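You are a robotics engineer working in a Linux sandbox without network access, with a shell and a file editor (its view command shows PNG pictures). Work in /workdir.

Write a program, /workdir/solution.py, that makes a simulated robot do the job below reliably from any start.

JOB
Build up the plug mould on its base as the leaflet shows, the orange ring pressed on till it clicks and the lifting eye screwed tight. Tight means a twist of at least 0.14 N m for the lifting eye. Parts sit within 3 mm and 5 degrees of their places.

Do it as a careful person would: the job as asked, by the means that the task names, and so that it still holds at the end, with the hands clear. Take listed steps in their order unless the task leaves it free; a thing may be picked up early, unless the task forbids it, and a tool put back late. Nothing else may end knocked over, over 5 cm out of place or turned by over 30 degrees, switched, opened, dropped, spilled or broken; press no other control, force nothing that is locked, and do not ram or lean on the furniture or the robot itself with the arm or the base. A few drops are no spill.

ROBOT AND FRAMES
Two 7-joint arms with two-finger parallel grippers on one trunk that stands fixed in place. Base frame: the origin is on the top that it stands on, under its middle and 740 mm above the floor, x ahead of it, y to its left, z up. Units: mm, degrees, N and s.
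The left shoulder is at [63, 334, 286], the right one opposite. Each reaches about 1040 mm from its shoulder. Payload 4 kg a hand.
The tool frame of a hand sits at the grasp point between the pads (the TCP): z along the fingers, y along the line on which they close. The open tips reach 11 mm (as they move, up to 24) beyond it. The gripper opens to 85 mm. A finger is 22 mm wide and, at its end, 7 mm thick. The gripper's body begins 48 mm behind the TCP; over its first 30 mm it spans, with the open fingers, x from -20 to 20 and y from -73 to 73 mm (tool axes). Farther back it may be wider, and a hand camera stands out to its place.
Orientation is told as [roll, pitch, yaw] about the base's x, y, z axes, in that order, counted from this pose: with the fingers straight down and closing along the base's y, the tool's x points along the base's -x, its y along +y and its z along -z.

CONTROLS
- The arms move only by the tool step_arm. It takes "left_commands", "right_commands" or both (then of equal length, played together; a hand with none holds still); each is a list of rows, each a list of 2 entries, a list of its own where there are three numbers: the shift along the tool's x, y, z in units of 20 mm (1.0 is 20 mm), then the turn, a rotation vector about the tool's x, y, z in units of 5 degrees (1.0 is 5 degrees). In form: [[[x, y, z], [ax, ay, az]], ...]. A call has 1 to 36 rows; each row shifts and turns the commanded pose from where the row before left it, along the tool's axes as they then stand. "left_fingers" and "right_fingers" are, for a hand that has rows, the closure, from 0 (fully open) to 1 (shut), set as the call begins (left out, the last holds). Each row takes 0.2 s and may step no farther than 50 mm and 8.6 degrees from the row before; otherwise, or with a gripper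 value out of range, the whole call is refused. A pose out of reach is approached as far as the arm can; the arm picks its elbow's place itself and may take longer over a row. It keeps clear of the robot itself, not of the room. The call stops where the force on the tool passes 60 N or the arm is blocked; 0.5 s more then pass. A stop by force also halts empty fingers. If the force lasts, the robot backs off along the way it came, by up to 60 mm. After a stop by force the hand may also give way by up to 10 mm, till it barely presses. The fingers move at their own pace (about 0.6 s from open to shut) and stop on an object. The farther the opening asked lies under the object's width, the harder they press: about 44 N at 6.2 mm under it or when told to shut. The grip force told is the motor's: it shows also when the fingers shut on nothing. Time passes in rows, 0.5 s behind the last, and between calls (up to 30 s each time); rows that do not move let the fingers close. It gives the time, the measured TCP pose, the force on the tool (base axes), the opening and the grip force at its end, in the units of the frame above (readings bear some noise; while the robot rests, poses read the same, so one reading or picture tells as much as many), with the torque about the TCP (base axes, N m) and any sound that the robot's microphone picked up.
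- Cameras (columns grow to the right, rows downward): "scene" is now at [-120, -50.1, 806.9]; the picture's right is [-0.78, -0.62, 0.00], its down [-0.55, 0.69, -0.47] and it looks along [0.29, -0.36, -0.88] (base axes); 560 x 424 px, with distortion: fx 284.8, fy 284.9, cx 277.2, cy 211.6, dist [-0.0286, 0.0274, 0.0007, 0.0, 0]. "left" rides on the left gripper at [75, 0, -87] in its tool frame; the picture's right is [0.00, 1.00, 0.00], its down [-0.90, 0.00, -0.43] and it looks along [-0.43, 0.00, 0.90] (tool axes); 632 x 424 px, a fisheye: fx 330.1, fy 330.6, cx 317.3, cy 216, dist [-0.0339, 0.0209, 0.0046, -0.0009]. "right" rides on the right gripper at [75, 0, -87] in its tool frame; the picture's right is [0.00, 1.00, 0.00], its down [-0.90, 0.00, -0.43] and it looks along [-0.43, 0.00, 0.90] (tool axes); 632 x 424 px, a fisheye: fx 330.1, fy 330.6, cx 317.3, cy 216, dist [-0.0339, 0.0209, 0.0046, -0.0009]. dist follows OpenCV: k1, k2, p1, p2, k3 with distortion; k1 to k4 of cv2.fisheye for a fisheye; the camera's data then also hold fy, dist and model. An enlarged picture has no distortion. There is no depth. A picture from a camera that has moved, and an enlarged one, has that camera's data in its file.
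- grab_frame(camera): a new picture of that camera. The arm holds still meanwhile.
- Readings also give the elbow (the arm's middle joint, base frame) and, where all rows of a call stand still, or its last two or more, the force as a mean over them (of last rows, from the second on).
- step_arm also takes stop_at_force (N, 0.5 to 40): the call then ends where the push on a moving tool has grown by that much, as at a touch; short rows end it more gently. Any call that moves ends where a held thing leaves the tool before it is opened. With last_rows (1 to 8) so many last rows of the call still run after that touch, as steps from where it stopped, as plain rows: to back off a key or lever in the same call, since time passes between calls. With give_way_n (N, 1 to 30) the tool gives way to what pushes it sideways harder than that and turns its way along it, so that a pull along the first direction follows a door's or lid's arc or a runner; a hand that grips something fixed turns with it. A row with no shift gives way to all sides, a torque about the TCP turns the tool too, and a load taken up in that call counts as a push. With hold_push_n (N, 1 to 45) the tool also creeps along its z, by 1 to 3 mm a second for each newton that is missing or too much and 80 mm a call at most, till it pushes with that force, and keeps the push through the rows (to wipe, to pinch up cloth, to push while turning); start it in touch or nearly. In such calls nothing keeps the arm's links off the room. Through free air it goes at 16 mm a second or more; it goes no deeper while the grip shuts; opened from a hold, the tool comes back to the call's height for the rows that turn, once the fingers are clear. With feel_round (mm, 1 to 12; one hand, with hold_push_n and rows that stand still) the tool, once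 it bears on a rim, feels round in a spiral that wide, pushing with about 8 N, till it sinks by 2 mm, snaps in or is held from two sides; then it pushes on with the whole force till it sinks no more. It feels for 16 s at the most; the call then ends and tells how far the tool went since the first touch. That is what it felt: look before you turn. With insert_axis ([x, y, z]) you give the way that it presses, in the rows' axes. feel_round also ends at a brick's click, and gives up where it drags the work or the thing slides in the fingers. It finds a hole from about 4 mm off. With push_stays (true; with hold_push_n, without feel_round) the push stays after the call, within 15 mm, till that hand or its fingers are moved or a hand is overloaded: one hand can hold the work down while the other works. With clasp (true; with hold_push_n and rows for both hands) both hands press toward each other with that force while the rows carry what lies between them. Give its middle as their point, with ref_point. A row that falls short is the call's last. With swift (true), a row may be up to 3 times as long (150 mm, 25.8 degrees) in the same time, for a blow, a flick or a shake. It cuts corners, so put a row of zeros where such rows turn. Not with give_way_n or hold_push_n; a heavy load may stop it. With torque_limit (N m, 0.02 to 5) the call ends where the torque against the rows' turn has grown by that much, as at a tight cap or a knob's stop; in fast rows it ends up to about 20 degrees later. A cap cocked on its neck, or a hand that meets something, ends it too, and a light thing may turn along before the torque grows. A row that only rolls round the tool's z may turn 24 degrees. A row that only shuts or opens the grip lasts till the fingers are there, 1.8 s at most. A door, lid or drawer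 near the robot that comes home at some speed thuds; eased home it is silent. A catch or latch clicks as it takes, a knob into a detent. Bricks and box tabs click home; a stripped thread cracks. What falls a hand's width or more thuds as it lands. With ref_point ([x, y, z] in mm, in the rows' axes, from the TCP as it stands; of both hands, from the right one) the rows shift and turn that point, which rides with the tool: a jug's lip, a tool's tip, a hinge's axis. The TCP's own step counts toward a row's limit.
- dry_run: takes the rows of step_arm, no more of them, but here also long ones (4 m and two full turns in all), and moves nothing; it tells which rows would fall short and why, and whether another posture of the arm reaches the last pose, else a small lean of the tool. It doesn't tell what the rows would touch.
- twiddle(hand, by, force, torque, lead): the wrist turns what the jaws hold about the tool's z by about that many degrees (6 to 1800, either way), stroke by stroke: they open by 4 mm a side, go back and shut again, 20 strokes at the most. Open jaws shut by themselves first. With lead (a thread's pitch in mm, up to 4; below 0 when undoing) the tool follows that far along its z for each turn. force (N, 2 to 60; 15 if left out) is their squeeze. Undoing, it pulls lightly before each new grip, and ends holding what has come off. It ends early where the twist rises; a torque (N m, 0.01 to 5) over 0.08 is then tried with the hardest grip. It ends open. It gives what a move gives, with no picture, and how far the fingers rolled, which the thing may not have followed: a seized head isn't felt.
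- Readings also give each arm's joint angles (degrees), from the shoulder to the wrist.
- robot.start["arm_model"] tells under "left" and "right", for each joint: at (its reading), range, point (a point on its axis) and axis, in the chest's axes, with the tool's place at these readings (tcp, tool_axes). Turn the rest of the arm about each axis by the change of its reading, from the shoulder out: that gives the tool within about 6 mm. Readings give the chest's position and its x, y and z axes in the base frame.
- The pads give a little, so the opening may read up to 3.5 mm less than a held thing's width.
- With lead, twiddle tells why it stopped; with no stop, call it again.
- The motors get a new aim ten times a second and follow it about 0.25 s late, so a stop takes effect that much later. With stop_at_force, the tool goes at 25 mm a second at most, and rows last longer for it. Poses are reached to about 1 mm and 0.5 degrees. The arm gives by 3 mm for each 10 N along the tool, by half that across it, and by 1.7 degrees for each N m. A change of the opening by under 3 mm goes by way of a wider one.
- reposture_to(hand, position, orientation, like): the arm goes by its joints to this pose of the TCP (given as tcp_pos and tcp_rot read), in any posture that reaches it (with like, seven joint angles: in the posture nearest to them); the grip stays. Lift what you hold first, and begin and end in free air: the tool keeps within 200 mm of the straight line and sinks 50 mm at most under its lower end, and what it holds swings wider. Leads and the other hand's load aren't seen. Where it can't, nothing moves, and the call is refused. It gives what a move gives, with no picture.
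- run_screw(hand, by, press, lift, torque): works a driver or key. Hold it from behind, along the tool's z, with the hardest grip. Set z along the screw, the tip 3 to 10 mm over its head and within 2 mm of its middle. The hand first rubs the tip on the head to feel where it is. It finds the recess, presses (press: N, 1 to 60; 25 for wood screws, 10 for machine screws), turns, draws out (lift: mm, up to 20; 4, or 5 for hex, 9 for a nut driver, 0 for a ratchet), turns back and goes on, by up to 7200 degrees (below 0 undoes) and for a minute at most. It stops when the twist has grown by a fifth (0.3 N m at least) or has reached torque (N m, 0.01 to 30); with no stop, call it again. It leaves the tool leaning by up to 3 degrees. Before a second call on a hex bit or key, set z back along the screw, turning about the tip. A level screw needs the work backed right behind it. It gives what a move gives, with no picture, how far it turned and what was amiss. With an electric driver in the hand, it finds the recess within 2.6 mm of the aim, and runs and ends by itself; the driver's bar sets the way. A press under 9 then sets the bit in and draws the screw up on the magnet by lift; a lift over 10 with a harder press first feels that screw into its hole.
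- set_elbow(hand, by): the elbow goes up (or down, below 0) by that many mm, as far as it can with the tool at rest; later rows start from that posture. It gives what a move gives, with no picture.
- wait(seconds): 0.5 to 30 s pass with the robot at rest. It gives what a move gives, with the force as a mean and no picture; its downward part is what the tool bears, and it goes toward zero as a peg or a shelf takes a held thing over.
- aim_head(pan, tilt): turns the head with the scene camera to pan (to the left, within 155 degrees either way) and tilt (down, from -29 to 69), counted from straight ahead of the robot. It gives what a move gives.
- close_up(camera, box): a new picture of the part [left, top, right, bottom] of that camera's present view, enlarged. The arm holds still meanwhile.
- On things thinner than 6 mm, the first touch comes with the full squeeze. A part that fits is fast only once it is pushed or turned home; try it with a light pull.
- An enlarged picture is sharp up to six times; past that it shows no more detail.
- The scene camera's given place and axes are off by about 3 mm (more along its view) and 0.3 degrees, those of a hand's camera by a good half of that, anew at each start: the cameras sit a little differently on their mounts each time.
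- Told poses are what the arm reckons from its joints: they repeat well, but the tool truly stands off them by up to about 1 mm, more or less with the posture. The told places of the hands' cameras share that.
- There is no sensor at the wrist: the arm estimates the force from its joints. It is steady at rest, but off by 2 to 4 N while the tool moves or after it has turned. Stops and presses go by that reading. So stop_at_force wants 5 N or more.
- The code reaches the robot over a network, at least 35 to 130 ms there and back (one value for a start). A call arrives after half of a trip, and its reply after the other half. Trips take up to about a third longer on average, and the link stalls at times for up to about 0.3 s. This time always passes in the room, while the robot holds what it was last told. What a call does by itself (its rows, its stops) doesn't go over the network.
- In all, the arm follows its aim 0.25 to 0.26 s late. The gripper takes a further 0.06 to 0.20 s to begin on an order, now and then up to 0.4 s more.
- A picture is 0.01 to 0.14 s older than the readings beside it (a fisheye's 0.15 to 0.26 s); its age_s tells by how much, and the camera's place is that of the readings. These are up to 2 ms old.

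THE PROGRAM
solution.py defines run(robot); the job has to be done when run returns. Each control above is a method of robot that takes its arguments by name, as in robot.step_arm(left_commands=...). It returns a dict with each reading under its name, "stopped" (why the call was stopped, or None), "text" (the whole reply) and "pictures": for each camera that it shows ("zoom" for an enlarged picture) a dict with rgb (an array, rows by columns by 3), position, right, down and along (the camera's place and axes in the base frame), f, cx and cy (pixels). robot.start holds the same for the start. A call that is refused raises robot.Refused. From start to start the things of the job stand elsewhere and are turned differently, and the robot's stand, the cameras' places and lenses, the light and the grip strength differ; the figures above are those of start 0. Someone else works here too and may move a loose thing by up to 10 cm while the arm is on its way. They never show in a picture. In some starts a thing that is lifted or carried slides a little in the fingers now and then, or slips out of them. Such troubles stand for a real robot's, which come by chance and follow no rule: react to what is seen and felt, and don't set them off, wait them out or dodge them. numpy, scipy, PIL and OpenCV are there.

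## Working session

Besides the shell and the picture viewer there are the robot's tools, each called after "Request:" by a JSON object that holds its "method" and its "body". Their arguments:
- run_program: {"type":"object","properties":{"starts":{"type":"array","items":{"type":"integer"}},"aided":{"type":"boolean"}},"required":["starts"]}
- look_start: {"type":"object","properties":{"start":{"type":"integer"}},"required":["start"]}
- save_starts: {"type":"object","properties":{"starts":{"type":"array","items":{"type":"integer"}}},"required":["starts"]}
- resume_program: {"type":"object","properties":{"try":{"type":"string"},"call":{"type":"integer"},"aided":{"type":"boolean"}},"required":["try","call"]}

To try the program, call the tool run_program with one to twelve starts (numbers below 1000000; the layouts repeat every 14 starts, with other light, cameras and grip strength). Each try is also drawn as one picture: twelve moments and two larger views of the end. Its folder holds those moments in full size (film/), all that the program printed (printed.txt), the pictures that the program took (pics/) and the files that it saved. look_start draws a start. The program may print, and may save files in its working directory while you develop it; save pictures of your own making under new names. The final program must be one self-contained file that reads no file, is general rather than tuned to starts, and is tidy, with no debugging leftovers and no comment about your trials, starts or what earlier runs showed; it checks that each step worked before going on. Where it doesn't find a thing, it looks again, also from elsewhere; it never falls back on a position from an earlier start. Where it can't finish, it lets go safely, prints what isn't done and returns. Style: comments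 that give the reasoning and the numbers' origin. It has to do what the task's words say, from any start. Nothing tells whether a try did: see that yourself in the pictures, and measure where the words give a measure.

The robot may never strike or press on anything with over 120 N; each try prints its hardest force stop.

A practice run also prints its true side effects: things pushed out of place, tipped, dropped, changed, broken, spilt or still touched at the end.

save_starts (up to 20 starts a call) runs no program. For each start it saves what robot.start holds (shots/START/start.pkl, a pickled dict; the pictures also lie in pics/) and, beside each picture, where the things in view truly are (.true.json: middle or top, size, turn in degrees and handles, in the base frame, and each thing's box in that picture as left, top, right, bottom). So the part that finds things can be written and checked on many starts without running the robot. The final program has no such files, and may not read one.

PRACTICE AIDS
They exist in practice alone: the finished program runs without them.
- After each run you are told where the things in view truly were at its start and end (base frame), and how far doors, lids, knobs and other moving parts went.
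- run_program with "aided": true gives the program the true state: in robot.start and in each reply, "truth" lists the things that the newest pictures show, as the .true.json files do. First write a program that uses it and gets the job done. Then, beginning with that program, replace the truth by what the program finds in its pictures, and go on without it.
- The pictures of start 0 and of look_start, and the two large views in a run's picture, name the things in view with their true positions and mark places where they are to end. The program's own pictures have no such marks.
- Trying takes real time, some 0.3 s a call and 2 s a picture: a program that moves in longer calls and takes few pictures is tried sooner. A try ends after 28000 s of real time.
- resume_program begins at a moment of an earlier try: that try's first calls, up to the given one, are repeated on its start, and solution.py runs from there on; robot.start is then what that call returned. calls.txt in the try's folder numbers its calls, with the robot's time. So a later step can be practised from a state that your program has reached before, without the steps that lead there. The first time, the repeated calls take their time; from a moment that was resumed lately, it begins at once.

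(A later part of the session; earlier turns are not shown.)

```bash
cd /workdir && cat src/10_head.py src/20_shape.py src/25_parts.py
```

```text
"""Builds up the plug mould on its base, in the order of the leaflet.

Every part is found by fitting its edges to pictures of the hand cameras. For each
part an arm and a lean of the gripper are planned that reach both the part and its
place. The part is measured again in the fingers, lowered onto its place by feel,
and then looked at. Units are mm, degrees and N; poses are 4 x 4 matrices.
"""
import collections
import functools
import itertools

import cv2
import numpy as np
from scipy.fft import fft2, ifft2
from scipy.spatial.transform import Rotation


# ---------------------------------------------------------------- poses

def pose(xyz=(0, 0, 0), rot=None):
    T = np.eye(4)
    T[:3, 3] = xyz
    if rot is not None:
        T[:3, :3] = rot
    return T


def turn(vector):
    """Rotation matrix of a rotation vector in degrees."""
    return cv2.Rodrigues(np.radians(np.asarray(vector, float)))[0]


def turn_of(R):
    return Rotation.from_matrix(R[:3, :3]).as_rotvec(degrees=True)


def flat(x, y, z=0.0, yaw=0.0):
    """An upright pose."""
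    return pose((x, y, z), turn((0, 0, yaw)))


def shifted(T, by):
    out = T.copy()
    out[:3, 3] += by
    return out


def raised(T, by):
    return shifted(T, (0, 0, by))


def inverse(T):
    return pose(-T[:3, :3].T @ T[:3, 3], T[:3, :3].T)


def apply(T, points):
    return np.asarray(points, float) @ T[:3, :3].T + T[:3, 3]


def yaw_of(T):
    return np.degrees(np.arctan2(T[1, 0], T[0, 0]))


def tilt_of(T):
    return np.degrees(np.arccos(np.clip(T[2, 2], -1, 1)))


def wrap(angle, period=360):
    return (angle + period / 2) % period - period / 2


def norm(v):
    return np.linalg.norm(v, axis=-1)


def unit(v):
    v = np.asarray(v, float)
    return v / np.maximum(norm(v), 1e-9)[..., None]


def apart(A, B):
    """Distance and angle between two poses."""
    return norm(A[:3, 3] - B[:3, 3]), norm(turn_of(A[:3, :3].T @ B[:3, :3]))


def between(A, B, share):
    step = turn_of(A[:3, :3].T @ B[:3, :3])
    return pose(A[:3, 3] + share * (B[:3, 3] - A[:3, 3]), A[:3, :3] @ turn(share * step))


# ---------------------------------------------------------------- shapes

BOTH = (-1, 1)


class Shape:
    """The edges that a thing shows, and the solids that can hide edges."""

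    def __init__(self, spacing=2.0):
        self.spacing = spacing
        self.points, self.tangents = np.zeros((0, 3)), np.zeros((0, 3))
        self.weights = np.zeros(0)
        self.mouths = np.zeros((0, 4))  # x, y, z, radius of the hole an edge lies in
        self.tubes = np.zeros((0, 8))   # centre, direction, radius, weight of round stretches
        self.boxes, self.rods = [], []
        self.hulls = []                 # corner points of each convex piece

    def _add(self, points, tangents, weight, mouth=(0, 0, 0, 0)):
        count = len(points)
        self.points = np.vstack([self.points, points])
        self.tangents = np.vstack([self.tangents, np.broadcast_to(tangents, (count, 3))])
        self.weights = np.append(self.weights, np.full(count, weight))
        self.mouths = np.vstack([self.mouths, np.tile(mouth, (count, 1))])

    def _along(self, length, least=2):
        count = max(least, int(length / self.spacing + 0.37))
        return (np.arange(count) + 0.5) / count

    def line(self, a, b, weight=1.0):
        a, b = np.array(a, float), np.array(b, float)
        self._add(a + np.outer(self._along(norm(b - a) / 1.5), b - a), unit(b - a), weight)

    def circle(self, x, y, z, radius, weight=1.0, mouth=(0, 0, 0, 0)):
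        angle = 2 * np.pi * self._along(2 * np.pi * radius, 16)
        cos, sin, zero = np.cos(angle), np.sin(angle), 0 * angle
        self._add(np.stack([x + radius * cos, y + radius * sin, z + zero], 1),
                  np.stack([-sin, cos, zero], 1), weight, mouth)

    def box(self, low, high):
        """A solid without edges."""
        low, high = np.minimum(low, high).astype(float), np.maximum(low, high).astype(float)
        self.boxes.append((low, high))
        self.hulls.append(np.array(list(itertools.product(*zip(low, high)))))
        return self

    def post(self, x, y, bottom, top, radius):
        """A round solid without edges."""
        self.rods.append((x, y, bottom, top, radius))
        self.hulls.append(np.array([(x + radius * np.cos(a), y + radius * np.sin(a), z)
                                    for a in np.arange(16) * np.pi / 8 for z in (bottom, top)]))
        return self

    def block(self, length, width, bottom, top, x=0.0, y=0.0, weight=1.0):
        """The lower edges count less: they merge with the shadow under the block."""
        corners = [(x + i * length / 2, y + j * width / 2)
                   for i, j in ((-1, -1), (1, -1), (1, 1), (-1, 1))]
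        for a, b in zip(corners, corners[1:] + corners[:1]):
            self.line((*a, top), (*b, top), weight)
            self.line((*a, bottom), (*b, bottom), 0.3 * weight)
            self.line((*a, bottom), (*a, top), 0.6 * weight)
        return self.box((*corners[0], bottom), (*corners[2], top))

    def hole(self, x, y, top, radius, chamfer, floor=None, up=1):
        """A chamfered hole in a face that looks up (or down, with up = -1)."""
        mouth = (x, y, top, radius + chamfer + 0.05)
        self.circle(x, y, top, radius + chamfer)
        if chamfer:
            self.circle(x, y, top - up * chamfer, radius, 1.0, mouth)
        if floor is not None:
            self.circle(x, y, floor, radius, 0.5, mouth)
        return self

    def rod(self, x, y, bottom, top, radius, chamfer, foot_chamfer=0.0):
        self.circle(x, y, top, radius - chamfer)
        self.circle(x, y, bottom + foot_chamfer, radius, 0.4)
        self.post(x, y, bottom + foot_chamfer, top - chamfer, radius)
        if chamfer:
            self.circle(x, y, top - chamfer, radius)
            self.post(x, y, top - chamfer, top, radius - chamfer)
        if foot_chamfer:
            self.circle(x, y, bottom, radius - foot_chamfer, 0.4)
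            self.post(x, y, bottom, bottom + foot_chamfer, radius - foot_chamfer)
        low, high = bottom + foot_chamfer, top - chamfer
        heights = low + self._along(high - low) * (high - low)
        return self.tube([(x, y, z) for z in heights], (0, 0, 1), radius)

    def tube(self, centres, directions, radius, weight=1.0):
        """A round stretch: its outline depends on where it is seen from."""
        count = len(centres)
        self.tubes = np.vstack([self.tubes, np.hstack([
            centres, np.broadcast_to(directions, (count, 3)), np.tile((radius, weight), (count, 1))])])
        return self

    def hoop(self, T, radius, thickness, weight=1.0):
        """A ring of round wire about the z axis of T."""
        angle = 2 * np.pi * self._along(2 * np.pi * radius)
        cos, sin, zero = np.cos(angle), np.sin(angle), 0 * angle
        self.hulls.append(apply(T, [((radius + thickness / 2) * c, (radius + thickness / 2) * s,
                                     side * thickness / 2) for c, s in zip(cos, sin) for side in BOTH]))
        return self.tube(apply(T, radius * np.stack([cos, sin, zero], 1)),
                         np.stack([-sin, cos, zero], 1) @ T[:3, :3].T, thickness / 2, weight)

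    def join(self, other, by):
        """Takes in another shape, shifted."""
        x, y, z = by
        self.points = np.vstack([self.points, other.points + by])
        self.tangents = np.vstack([self.tangents, other.tangents])
        self.weights = np.append(self.weights, other.weights)
        self.mouths = np.vstack([self.mouths, other.mouths + (x, y, z, 0)])
        self.tubes = np.vstack([self.tubes, other.tubes + (x, y, z, 0, 0, 0, 0, 0)])
        self.boxes += [(low + by, high + by) for low, high in other.boxes]
        self.rods += [tuple(np.add(rod, (x, y, z, z, 0))) for rod in other.rods]
        self.hulls += [hull + by for hull in other.hulls]
        return self

    def corners(self, T):
        return apply(T, np.vstack(self.hulls))

    def outline(self, eye):
        """Edge points, their directions and weights, as seen from eye."""
        centres, directions = self.tubes[:, :3], self.tubes[:, 3:6]
        across = np.cross(directions, unit(eye - centres))
        side = unit(across) * self.tubes[:, 6:7]
        # Seen nearly end on, a round side shrinks to nothing, and so does its weight.
        weight = self.tubes[:, 7] * np.minimum(2.5 * norm(across), 1)
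        return (np.vstack([self.points, centres + side, centres - side]),
                np.vstack([self.tangents, directions, directions]),
                np.concatenate([self.weights, weight, weight]))

    def shows(self, points, eye):
        """Which points of the outline the thing does not hide itself."""
        starts, seen = points.copy(), np.ones(len(points), bool)
        inside = np.flatnonzero(self.mouths[:, 3] > 0)
        if len(inside):
            mouth, ray = self.mouths[inside], eye - points[inside]
            share = (mouth[:, 2] - points[inside, 2]) / np.where(ray[:, 2] == 0, 1e-9, ray[:, 2])
            starts[inside] += share[:, None] * ray
            seen[inside] = (share > 0) & (norm(starts[inside, :2] - mouth[:, :2]) < mouth[:, 3])
        return seen & ~self.hides(starts, eye)

    def hides(self, points, eye, margin=-0.12):
        """Which of the lines from the points to eye pass through the solids."""
        ray = eye - points
        ray = np.where(np.abs(ray) < 1e-9, 1e-9, ray)
        hidden = np.zeros(len(points), bool)
        for low, high in self.boxes:
            a, b = (low - margin - points) / ray, (high + margin - points) / ray
            hidden |= (np.maximum(np.minimum(a, b).max(1), 0)
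                       < np.minimum(np.maximum(a, b).min(1), 1))
        square = (ray[:, :2] ** 2).sum(1)
        for x, y, bottom, top, radius in self.rods:
            off = points[:, :2] - (x, y)
            mid = -(off * ray[:, :2]).sum(1) / square
            half = mid ** 2 - ((off ** 2).sum(1) - (radius + margin) ** 2) / square
            half = np.sqrt(np.maximum(half, 0))
            a = (bottom - margin - points[:, 2]) / ray[:, 2]
            b = (top + margin - points[:, 2]) / ray[:, 2]
            hidden |= (np.maximum(np.maximum(np.minimum(a, b), mid - half), 0)
                       < np.minimum(np.minimum(np.maximum(a, b), mid + half), 1))
        return hidden


# ---------------------------------------------------------------- the kit
# Sizes were measured in pictures taken from several sides. Each part's frame lies in the
# middle of its underside, x along its length and y toward the back of the mould. The
# outlines of the plates are half a mm under their true size, for their edges are broken.


def base_shape():
    shape = Shape().block(179, 83, 0, 16, y=-0.3, weight=0.7)
    for s in BOTH:
        for x, y, top in ((66, -16, 61.2), (66, 16, 26), (38, 13, 49.3)):
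            shape.rod(s * x, y, 16, top, 3.95, 1.5)
        shape.box((s * 84, -12, 0), (s * 118, 12, 25)).post(s * 102, 0, 25, 30, 6)  # a clamp
    return shape


def holder_shape():
    shape = Shape(3.0).block(169.6, 103.6, 0, 18)
    for x, y in ((-60, -30), (0, -30), (60, -30)):
        shape.hole(x, y, 18, 7.4, 0)
    return shape.post(-60, 30, 18, 28, 3.5).post(0, 30, 18, 28, 3.5)  # the springs' pegs


def ejector_shape():
    shape = Shape().block(99.6, 51.6, 0, 12)
    for s in BOTH:
        shape.hole(s * 38, 13, 12, 4.3, 1, 0).rod(s * 22, 0, 12, 63, 2.45, 1.1)
    return shape


def spring_shape():
    """Where the coils start is not known, so only the two flat end coils are modelled."""
    shape = Shape(1.0).hoop(flat(0, 0, 20), 6.1, 2.6).hoop(flat(0, 0, 2), 6.1, 2.6)
    shape.post(0, 0, 3.5, 18.5, 6.9)
    return shape.tube([(0, 0, z) for z in np.arange(3.0, 20)], (0, 0, 1), 7.25, 0.7)


def spacer_shape():
    shape = Shape(1.5).block(23.5, 57.5, 0, 34)
    for s in BOTH:
        shape.hole(0, s * 16, 34, 4.25, 1).hole(0, s * 16, 0, 4.25, 1, up=-1)
    return shape


def core_shape():
    shape = Shape().block(155.5, 57.5, 0, 18)
    for s in BOTH:
        shape.hole(s * 66, 14, 18, 6.2, 1, 6).hole(s * 66, -16, 18, 4.23, 1, 0)
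        shape.hole(s * 22, 0, 18, 12.3, 1, 7).circle(s * 22, 0, 7, 4, 0.5, (s * 22, 0, 18, 13.3))
    return shape


def insert_shape():
    shape = Shape(1.0).rod(0, 0, 0, 10, 11.95, 1, 1).rod(0, 0, 10, 22, 7.95, 1)
    return shape.hole(0, 0, 22, 3, 0.4).hole(0, 0, 0, 3, 0.4, up=-1)


def pillar_shape():
    return Shape(1.0).rod(0, 0, 0, 34, 6, 1.5, 1.5)


def cavity_shape():
    shape = Shape().block(155.5, 57.5, 0, 22).hole(0, 0, 22, 6.28, 0.9).hole(46, 0, 22, 4.17, 0.9)
    for s in BOTH:
        shape.hole(s * 66, 14, 22, 6.38, 1, 0)
    return shape


def bush_shape():
    shape = Shape(1.0).rod(0, 0, 22, 34, 11, 1.2).rod(0, 0, 0, 22, 6, 0, 1.5)
    return shape.hole(0, 0, 34, 2.1, 0)


def ring_shape():
    shape = Shape(1.5).rod(0, 0, 0, 11, 20.95, 0.8, 0.8)
    return shape.hole(0, 0, 11, 11.4, 1.2, 1).hole(0, 0, 0, 11.4, 1.2, up=-1)


def eye_shape():
    shape = Shape(1.0).rod(0, 0, 0, 11, 4, 0, 1).rod(0, 0, 11, 18, 9.5, 2)
    return shape.hoop(pose((0, 0, 33.5), turn((90, 0, 0))), 13, 9)


class Kind:
    """What is known of one kind of thing. period is the turn about its z axis after which
    it looks the same (0 if it is round). A grip is the yaw of the closing line from the
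    y axis, the width there, and the heights that the fingertips may reach down to, best
    first. entry is how far above its place a part first touches what guides it, and rough
    how far the shape may be off the true edges."""

    def __init__(self, shape, period, hue=None, grips=(), entry=0.0, rough=0.1):
        self.shape, self.period, self.hue, self.grips = shape, period, hue, grips
        self.entry, self.rough = entry, rough
        self.height = shape.corners(np.eye(4))[:, 2].max()


KINDS = {
    "base": Kind(base_shape(), 360),
    "holder": Kind(holder_shape(), 360),
    "ejector plate": Kind(ejector_shape(), 360, "red", [(0, 52, (2, 3.5))], 33.5),
    "return spring": Kind(spring_shape(), 0, "green", [(0, 15, (5, 8, 11))], 21.5, 0.6),
    "spacer block": Kind(spacer_shape(), 180, None, [(0, 58, (10, 15, 20)), (90, 24, (10, 15, 20))], 45),
    "core plate": Kind(core_shape(), 360, None, [(0, 58, (2.5, 5))], 29),
    "core insert": Kind(insert_shape(), 0, "yellow", [(0, 16, (12.5, 14))], 22),
    "guide pillar": Kind(pillar_shape(), 0, None, [(0, 12, (16.5, 19, 22))], 12),
    "cavity plate": Kind(cavity_shape(), 360, "blue", [(0, 58, (3, 6))], 22),
    "sprue bush": Kind(bush_shape(), 0, None, [(0, 22, (23.5, 25))], 22),
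    "locating ring": Kind(ring_shape(), 0, "yellow", [(0, 42, (2, 3.5))], 12),
    "lifting eye": Kind(eye_shape(), 180, None, [(0, 9, (24, 28)), (90, 35, (24, 28))], 11, 0.3),
}

# The leaflet's order, with each part's place in the frame of the base.
LEAFLET = [("ejector plate", (0, 0, 16)),
           ("return spring", (-38, 13, 28)), ("return spring", (38, 13, 28)),
           ("spacer block", (-66, 0, 16)), ("spacer block", (66, 0, 16)),
           ("core plate", (0, 0, 50)),
           ("core insert", (-22, 0, 57)), ("core insert", (22, 0, 57)),
           ("guide pillar", (-66, 14, 56)), ("guide pillar", (66, 14, 56)),
           ("cavity plate", (0, 0, 68)), ("sprue bush", (0, 0, 68)),
           ("locating ring", (0, 0, 90)), ("lifting eye", (46, 0, 79))]

# Where the small parts stand in the holder, in its frame.
RACK = [("return spring", (-60, 30, 18)), ("return spring", (0, 30, 18)),
        ("lifting eye", (60, 30, 7)), ("guide pillar", (-60, -30, 4)),
        ("guide pillar", (0, -30, 4)), ("sprue bush", (60, -30, 4))]


def surroundings():
    """Room that the arms keep out of, in the frame of the base: the leaflets that lean at
    the back of the bench, the wall, and the neighbours' things beyond the yellow tapes."""
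    shape = Shape()
    for front, top in ((272, 90), (312, 180), (352, 270), (470, 2000)):
        shape.box((-1500, front, 0), (1500, 1500, top))
    return shape.box((-900, -220, 0), (-385, 272, 140)).box((400, -220, 0), (900, 272, 45))
```

```bash
cd /workdir && cat src/30_view.py src/35_fit.py src/40_hand.py
```

```text
# ---------------------------------------------------------------- pictures

class View:
    """A picture with its camera. told is where the camera should be, and mount the shift
    and the turn by which it truly stands off that."""

    def __init__(self, picture, told, mount=(0,) * 6):
        self.rgb = np.ascontiguousarray(picture["rgb"]).astype(np.float32)
        self.camera = told @ pose(mount[:3], turn(mount[3:]))
        self.focal = np.array([picture["f"], picture.get("fy", picture["f"])], float)
        self.centre = np.array([picture["cx"], picture["cy"]], float)
        self.fisheye = picture["dist"] if picture.get("model") == "fisheye" else None
        self.size = np.array(self.rgb.shape[1::-1])
        self.hiders = []
        self._slopes = {}

    def pixels(self, local):
        """Pixel places of points given in the camera's own frame."""
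        xy = local[..., :2] / np.maximum(local[..., 2:], 1e-3)
        if self.fisheye is not None:
            k = self.fisheye
            radius = np.maximum(norm(xy), 1e-9)[..., None]
            angle = np.arctan(radius)
            s = angle ** 2
            xy = xy * angle * (1 + s * (k[0] + s * (k[1] + s * (k[2] + s * k[3])))) / radius
        return xy * self.focal + self.centre

    def project(self, points):
        return self.pixels(apply(inverse(self.camera), points))

    def contains(self, uv, border=3):
        return ((uv > border) & (uv < self.size - 1 - border)).all(-1)

    def rays(self, uv):
        """The directions in which pixels look; a fisheye's only roughly."""
        xy = (np.asarray(uv, float) - self.centre) / self.focal
        if self.fisheye is not None:
            xy = unit(xy) * np.tan(np.minimum(norm(xy) * (1 + 0.02 * norm(xy) ** 2), 1.0))[:, None]
        return unit(np.column_stack([xy, np.ones(len(xy))])) @ self.camera[:3, :3].T

    def scale(self, point):
        """Pixels per mm at a point."""
        local = apply(inverse(self.camera), point)
        return self.focal[0] / max(local[2] if self.fisheye is None else norm(local), 1.0)

    def hidden(self, points, hiders=(), margin=0.4):
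        eye = self.camera[:3, 3]
        hidden = np.zeros(len(points), bool)
        for shape, T in [*self.hiders, *hiders]:
            back = inverse(T)
            hidden |= shape.hides(apply(back, points), apply(back, eye), margin)
        return hidden

    def edges(self, shape, T, hiders=()):
        """The visible edge points of a shape at T: their numbers in its outline, their
        places in its own frame, their pixels, their normals and their weights."""
        to_camera = inverse(self.camera) @ T
        eye = inverse(to_camera)[:3, 3]
        points, tangents, weights = shape.outline(eye)
        uv = self.pixels(apply(to_camera, points))
        along = self.pixels(apply(to_camera, points + 0.01 * tangents)) - uv
        length = norm(along) / (0.01 * self.scale(T[:3, 3]))
        keep = np.flatnonzero(shape.shows(points, eye) & self.contains(uv) & (weights > 0.05)
                              & ~self.hidden(apply(T, points), hiders, -0.12) & (length > 0.15))
        normals = unit(along[keep])[:, ::-1] * (1, -1)
        return keep, points[keep], uv[keep], normals, weights[keep] * np.minimum(2 * length[keep], 1)

    def slopes(self, blur):
        blur = max(0.8, round(blur * 2) / 2)
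        if blur not in self._slopes:
            self._slopes[blur] = edge_field(self.rgb, blur)
        return self._slopes[blur]

    def crossings(self, uv, normals, reach, blur=1.0, keep=5):
        """The clearest edges across each normal within reach pixels: offsets and clarity."""
        offsets = np.arange(-np.ceil(reach) - 4, np.ceil(reach) + 4.1, 0.5, dtype=np.float32)
        across = uv[:, None] + offsets[:, None] * normals[:, None]
        along = normals[:, None, ::-1] * (1, -1)
        profile = np.log(sum(sample(self.rgb, across + s * along) for s in (-1.5, 0, 1.5)) / 3 + DARK)
        profile = cv2.GaussianBlur(profile, (int(12 * blur) | 1, 1), 2 * blur)
        slope = np.sqrt((np.gradient(profile, 0.5, axis=1) ** 2).mean(2)) * blur
        before, mid, after = slope[:, 6:-8], slope[:, 7:-7], slope[:, 8:-6]
        peak = np.where((mid > before) & (mid >= after), mid, 0)
        place = offsets[7:-7] + 0.25 * (before - after) / np.minimum(before - 2 * mid + after, -1e-9)
        best = np.argsort(-peak, axis=1)[:, :keep]
        peak, place = np.take_along_axis(peak, best, 1), np.take_along_axis(place, best, 1)
        level = self.slopes(1.0)[1]
        return np.where(peak > 0, place, 0), peak ** 2 / (peak ** 2 + 2 * level ** 2)

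    def hued(self, hue):
        """Which pixels are of a hue, by the logarithms of red and of blue over green."""
        image = np.log(cv2.GaussianBlur(self.rgb, (0, 0), 0.8) + DARK)
        tint = image[..., 0] - image[..., 1] + 1j * (image[..., 2] - image[..., 1])
        return (np.abs(tint) > 0.42) & (np.abs(wrap(np.angle(tint, deg=True) - HUES[hue])) < 33)

    def hue_share(self, shape, T, hue):
        """The share of this hue within a thing's outline."""
        inside = np.zeros(self.rgb.shape[:2], np.uint8)
        uv = np.clip(self.project(shape.corners(T)), -1e4, 1e4)
        cv2.fillConvexPoly(inside, cv2.convexHull(np.round(uv).astype(np.int32)), 1)
        return (self.hued(hue) & (inside > 0)).sum() / max(inside.sum(), 1)


HUES = {"red": 0, "yellow": -68, "green": -152, "blue": 140}  # directions of their tints
DARK = 25.0    # added before the logarithm, so that grain in the shadows is no edge
FAINT = 0.008  # the slope of log brightness that marks on the bench reach


def edge_field(rgb, blur, usable=np.s_[::4, ::4]):
    """Per pixel, how clear an edge is (0 to 1) times the cosine and sine of twice its
    direction; and the slope that grain alone reaches. Contrast counts relative to
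    brightness, so the light matters little."""
    image = np.log(cv2.GaussianBlur(rgb, (0, 0), blur) + DARK)
    dx, dy = (cv2.Sobel(image, cv2.CV_32F, i, 1 - i) * blur / 8 for i in (1, 0))
    cos, sin = (dx * dx - dy * dy).mean(2), (2 * dx * dy).mean(2)
    power = np.hypot(cos, sin)
    level = max(FAINT, 3 * float(np.sqrt(np.percentile(power[usable], 40))))
    gain = 1 / (np.sqrt(power + 1e-12) * np.sqrt(power + 4 * level ** 2))
    return np.dstack([cos * gain, sin * gain]), level


def sample(image, uv):
    """Values of an image at pixel places of any shape."""
    flat_uv = np.asarray(uv, np.float32).reshape(-1, 2)
    width = 1024  # cv2.remap takes no more than 32767 rows or columns
    padded = np.vstack([flat_uv, np.zeros((-len(flat_uv) % width or width * (not len(flat_uv)), 2),
                                          np.float32)]).reshape(-1, width, 2)
    values = cv2.remap(image, padded, None, cv2.INTER_LINEAR, borderMode=cv2.BORDER_REPLICATE)
    values = values.reshape(-1, *image.shape[2:])[:len(flat_uv)]
    return values.reshape(*np.shape(uv)[:-1], *image.shape[2:])


# ---------------------------------------------------------------- fitting shapes to pictures

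def doubled(normals):
    """An edge's direction at twice its angle, so that its two senses count alike."""
    return np.stack([normals[:, 0] ** 2 - normals[:, 1] ** 2, 2 * normals[:, 0] * normals[:, 1]], 1)


def moved(T, step, frame):
    """T after a shift and a turn (six numbers) along and about the axes of frame."""
    return frame @ pose(step[:3], turn(step[3:])) @ inverse(frame) @ T


def agreement(view, shape, T, hiders=()):
    """How clearly the picture shows the shape's edges at T (0 to 1), and how many."""
    _, _, uv, normals, weights = view.edges(shape, T, hiders)
    if weights.sum() < 8:
        return 0.0, 0.0
    slopes = sample(view.slopes(0.25 * view.scale(T[:3, 3]))[0], uv)
    return (slopes * doubled(normals)).sum(1) @ weights / weights.sum(), weights.sum()


def sweep(view, shape, T, frame, reach, step, hiders, keep):
    """The best places of a shape on a grid. reach and step hold six numbers, as in moved."""
    axes = [np.arange(-np.floor(r / s), np.floor(r / s) + 1) * s for r, s in zip(reach, step)]
    shifts = np.array(list(itertools.product(*axes[:3]))) @ frame[:3, :3].T
    slopes = view.slopes(0.5 * step[0] * view.scale(T[:3, 3]))[0]
    found = []
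    for angles in itertools.product(*axes[3:]):
        turned = moved(T, (0, 0, 0, *angles), frame)
        _, points, _, normals, weights = view.edges(shape, turned, hiders)
        if weights.sum() < 8:
            continue
        some = slice(None, None, len(points) // 160 + 1)
        uv = view.project(apply(turned, points[some]) + shifts[:, None])
        scores = ((sample(slopes, uv) * doubled(normals[some])).sum(2) * view.contains(uv, 0)
                  @ weights[some] / weights[some].sum())
        found += [(scores[i], shifted(turned, shifts[i])) for i in np.argsort(-scores)[:12]]
    corners = shape.outline(np.array([1.0, 2.0, 500.0]))[0][::17]
    best = []
    for _, place in sorted(found, key=lambda f: -f[0]):
        if all(norm(apply(place, corners) - apply(other, corners)).mean() > 1.6 * step[0]
               for other in best):
            best.append(place)
            if len(best) == keep:
                break
    return best


def settle(sights, start, spread, widths):
    """Least squares on edges. sights(values) lists (view, shape, pose, hiders) for a
    vector of unknowns, which is expected at zero give or take spread. Each edge point is
    drawn to the picture's edges near it, within a width (mm) that shrinks step by step."""
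    values, stiffness = np.array(start, float), 1 / np.array(spread, float) ** 2
    for width in widths:
        nudged = [sights(values + 0.01 * row) for row in np.eye(len(values))]
        slopes, offsets, clarity, weights, blur = [], [], [], [], []
        for n, (view, shape, T, hiders) in enumerate(sights(values)):
            _, points, uv, normals, weight = view.edges(shape, T, hiders)
            if len(points) < 8:
                continue
            scale = view.scale(T[:3, 3])
            reach = max(width, 0.8 / scale)
            offset, clear = view.crossings(uv, normals, 2.5 * reach * scale, max(1, 0.12 * scale))
            slopes.append(np.stack([((view.project(apply(other[n][2], points)) - uv) * normals).sum(1)
                                    for other in nudged], 1) / (0.01 * scale))
            offsets.append(offset / scale)
            clarity.append(clear)
            weights.append(weight)
            blur.append(np.full(len(points), reach))
        if not slopes:
            break
        slopes, offsets, clarity, weights, blur = map(
            np.concatenate, (slopes, offsets, clarity, weights, blur))
        # Neighbouring points err alike: together they count as 60 readings good to 0.2 mm.
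        weights = weights * min(1, 60 / weights.sum()) / np.maximum(0.2, blur / 2) ** 2
        step = np.zeros(len(values))
        for _ in range(10):
            miss = offsets - (slopes @ step)[:, None]
            pull = clarity * np.exp(-0.5 * (miss / blur[:, None]) ** 2)
            pull *= (weights / (pull.sum(1) + 0.15))[:, None]
            step += np.linalg.solve(
                slopes.T @ (slopes * pull.sum(1)[:, None]) + np.diag(stiffness),
                slopes.T @ (pull * miss).sum(1) - stiffness * (values + step))
        values += step
    return values


def fit(view, shape, T, spread, frame=None, hiders=(), widths=(0.8, 0.5, 0.3, 0.2), expected=None):
    """The pose near T that fits the picture best, and its agreement. spread tells how far
    it may plausibly lie from the expected pose, along and about the axes of frame."""
    expected = T if expected is None else expected
    frame = pose(T[:3, 3]) if frame is None else frame
    gap = inverse(frame) @ T @ inverse(expected) @ frame
    values = settle(lambda v: [(view, shape, moved(expected, v, frame), hiders)],
                    np.append(gap[:3, 3], turn_of(gap)), spread, widths)
    T = moved(expected, values, frame)
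    return T, agreement(view, shape, T, hiders)[0]


def seek(view, shape, T, reach, step, spread, frame=None, hiders=(), keep=3):
    """Sweeps for a shape round T and fits the best places."""
    frame = pose(T[:3, 3]) if frame is None else frame
    widths = (0.8 * step[0], 0.5, 0.3, 0.2)
    fits = [fit(view, shape, place, spread, frame, hiders, widths, T)
            for place in sweep(view, shape, T, frame, reach, step, hiders, keep)]
    return max(fits, key=lambda f: f[1], default=(T, 0.0))


def scan(view, shape, rest, period, keep=5):
    """Likely poses anywhere in a picture for a shape that lies on the bench in the pose
    rest, turned by any angle up to period. The picture is flattened onto the level of the
    shape's top edges and correlated with these."""
    above = apply(inverse(rest), (0.0, 1.0, 1e4))
    points, tangents, weights = shape.outline(above)
    seen = shape.shows(points, above) & (weights > 0.5)
    points, tangents = apply(rest, points[seen]), tangents[seen] @ rest[:3, :3].T
    level = np.median(points[:, 2])
    near = (np.abs(points[:, 2] - level) < 13) & (np.abs(tangents[:, 2]) < 0.5)
    spots = points[near, 0] + 1j * points[near, 1]
    across = (unit(tangents[near, :2]) @ (1j, -1)) ** 2
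    size = np.abs(spots).max()
    pitch = float(np.clip(size / 22, 1.0, 3.0))

    camera = view.camera
    height = camera[2, 3] - level
    rays = view.rays(np.array(list(itertools.product((0, 0.5, 1), repeat=2))) * view.size)
    ground = camera[:2, 3] + rays[:, :2] * (height / np.maximum(-rays[:, 2], 0.55))[:, None]
    low = ground.min(0) - size
    cells = [cv2.getOptimalDFTSize(int(n)) for n in (ground.max(0) + size - low) / pitch]
    grid = np.stack(np.broadcast_arrays(low[0] + pitch * np.arange(cells[0])[:, None],
                                        low[1] + pitch * np.arange(cells[1]), level), -1)
    uv = view.project(grid)
    soft = cv2.GaussianBlur(view.rgb, (0, 0), max(0.4, 0.4 * pitch * view.focal[0] / height))
    usable = cv2.erode(view.contains(uv).astype(np.uint8), np.ones((5, 5), np.uint8))
    slopes = edge_field(sample(soft, uv), 0.8, usable > 0)[0]
    # Rows run along x here, which mirrors the directions.
    field = fft2(cv2.GaussianBlur(slopes * usable[..., None], (0, 0), 0.6) @ np.complex64([-1, 1j]))

    best, angles = np.full(cells, -1.0, np.float32), np.zeros(cells, np.float32)
    count = int(np.ceil(np.radians(period) * size / (2 * pitch))) or 1
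    for angle in np.arange(count) * np.radians(period) / count:
        at = spots * np.exp(1j * angle) / pitch
        template = np.zeros(cells, np.complex64)
        np.add.at(template, (np.round(at.real).astype(int), np.round(at.imag).astype(int)),
                  across * np.exp(2j * angle) / len(at))
        score = ifft2(field * fft2(template).conj()).real
        angles[score > best] = np.degrees(angle)
        best = np.maximum(best, score)
    peaks = np.argwhere(best >= cv2.dilate(best, np.ones((9, 9), np.uint8)))
    peaks = peaks[np.argsort(-best[tuple(peaks.T)])[:keep]]
    return [flat(*grid[i, j, :2], 0, angles[i, j]) @ rest for i, j in peaks if best[i, j] > 0.12]


# ---------------------------------------------------------------- the gripper

OPEN = 85.2  # the opening at closure 0

# The hand camera in the tool frame, as the task gives it.
CAMERA = pose((75, 0, -87), turn((0, -25.5, 0)) @ turn((0, 0, 90)))


def tip(gap):
    """How far the fingertips reach beyond the TCP: they swing on links 57 mm long."""
    return np.sqrt(57 ** 2 - (gap / 2 - 6) ** 2) - 32.8


def finger_shape(gap):
    """The two pads and their backs."""
    shape, end, side = Shape(), tip(gap), gap / 2
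    for s in BOTH:
        shape.box((-11, s * side, end - 37.5), (11, s * (side + 7), end))
        shape.box((-7.5, s * (side + 7), end - 46), (7.5, s * (side + 13.5), end - 6.5))
    return shape


def body_shape(gap):
    """The rest of the hand, as one hand's camera shows the other: knuckles, palm, motor
    housing, a box on its back and the camera module."""
    shape, end, side = Shape(), tip(gap), gap / 2
    for s in BOTH:
        shape.box((-14, s * side, -48), (14, s * (side + 32), end - 39))
        shape.box((-20, s * side, -50), (20, s * (side + 18), end - 47))
    shape.box((-20, -74, -95), (20, 74, -48)).box((-33, -38, -105), (33, 38, -72))
    shape.box((-42, -42, -200), (42, 42, -103)).box((-54, -15, -121), (-30, 15, -84))
    return shape.box((33, -45, -168), (79, 45, -138))


def skin(shape, spacing):
    """Points all over the faces of a shape's boxes."""
    points = []
    for low, high in shape.boxes:
        grid = np.array(list(itertools.product(*(
            np.linspace(a, b, int(np.ceil((b - a) / spacing)) + 1) for a, b in zip(low, high)))))
        points.append(grid[((grid == low) | (grid == high)).any(1)])
    return np.vstack(points)


@functools.lru_cache(maxsize=None)
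def hand_points(gap):
    """Points on the fingers and on the body, too close for a pin to pass between them."""
    body = body_shape(gap).box((63, -13, -116), (98, 13, -84))  # with the camera itself
    return skin(finger_shape(gap), 6), skin(body, 14)


def jaw_marks():
    """Edges of the open pads and of the palm that the hand's camera sees. Their places are
    the mean over 29 cameras; how they are shifted tells how one camera sits on its mount."""
    shape = Shape(0.7)
    for s in BOTH:
        shape.line((11, s * 49.12, 5.5), (11, s * 49.12, 0.5))
        shape.line((11, s * 44.12, 5), (11, s * 44.12, -24), 0.5)
        shape.line((-11, s * 42.81, 4), (-11, s * 42.77, -23))
        shape.line((10.2, s * 44.5, 8.79), (10.2, s * 48.5, 8.79), 2)
        shape.line((-5, s * 42.6, 10.83), (5, s * 42.6, 10.83))
        shape.line((11, s * 45, -26.28), (11, s * 49, -26.28), 0.5)
        shape.line((10, s * 10, -48.24), (10, s * 15, -48.24), 2)
        shape.line((10, s * 1.5, -49.97), (10, s * 8, -48.23))
    return shape


# ---------------------------------------------------------------- free room

class Ground:
    """The height of all that stands on the bench, on a 1 mm grid. It is kept three times,
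    widened by what the fingers, the hand's body and the axis of an arm need at their sides."""

    CORNER, CELLS = np.array([-400, -1100]), np.array([1500, 1800])

    def __init__(self, solids):
        height = np.zeros(self.CELLS, np.float32)
        pieces = [apply(T, hull) for shape, T in solids for hull in shape.hulls]
        for piece in sorted(pieces, key=lambda p: p[:, 2].max()):
            outline = cv2.convexHull(np.round(piece[:, :2] - self.CORNER).astype(np.int32)[:, ::-1].copy())
            cv2.fillConvexPoly(height, outline, float(piece[:, 2].max()))
        self.fingers = cv2.dilate(height, cv2.getStructuringElement(cv2.MORPH_ELLIPSE, (5, 5)))
        self.body = cv2.dilate(height, cv2.getStructuringElement(cv2.MORPH_ELLIPSE, (15, 15)))
        self.limbs = cv2.dilate(height, np.ones((101, 101), np.uint8))

    def above(self, layer, tools, points):
        """For each pose, how high the lowest of the points that ride with it is over a layer."""
        placed = (np.float32(tools[:, :3, :3]) @ np.float32(points).T) + np.float32(tools[:, :3, 3:])
        return self.over(layer, placed.transpose(0, 2, 1)).min(1)

    def over(self, layer, points):
        i, j = (np.clip(points[..., k] + (0.5 - self.CORNER[k]), 0, self.CELLS[k] - 1).astype(np.int32)
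                for k in (0, 1))
        return points[..., 2] - layer[i, j]

    def room(self, tools, gap):
        """How far each tool pose could sink before the fingers, and before the body, touch."""
        fingers, body = hand_points(round(gap))
        return self.above(self.fingers, tools, fingers), self.above(self.body, tools, body)
```

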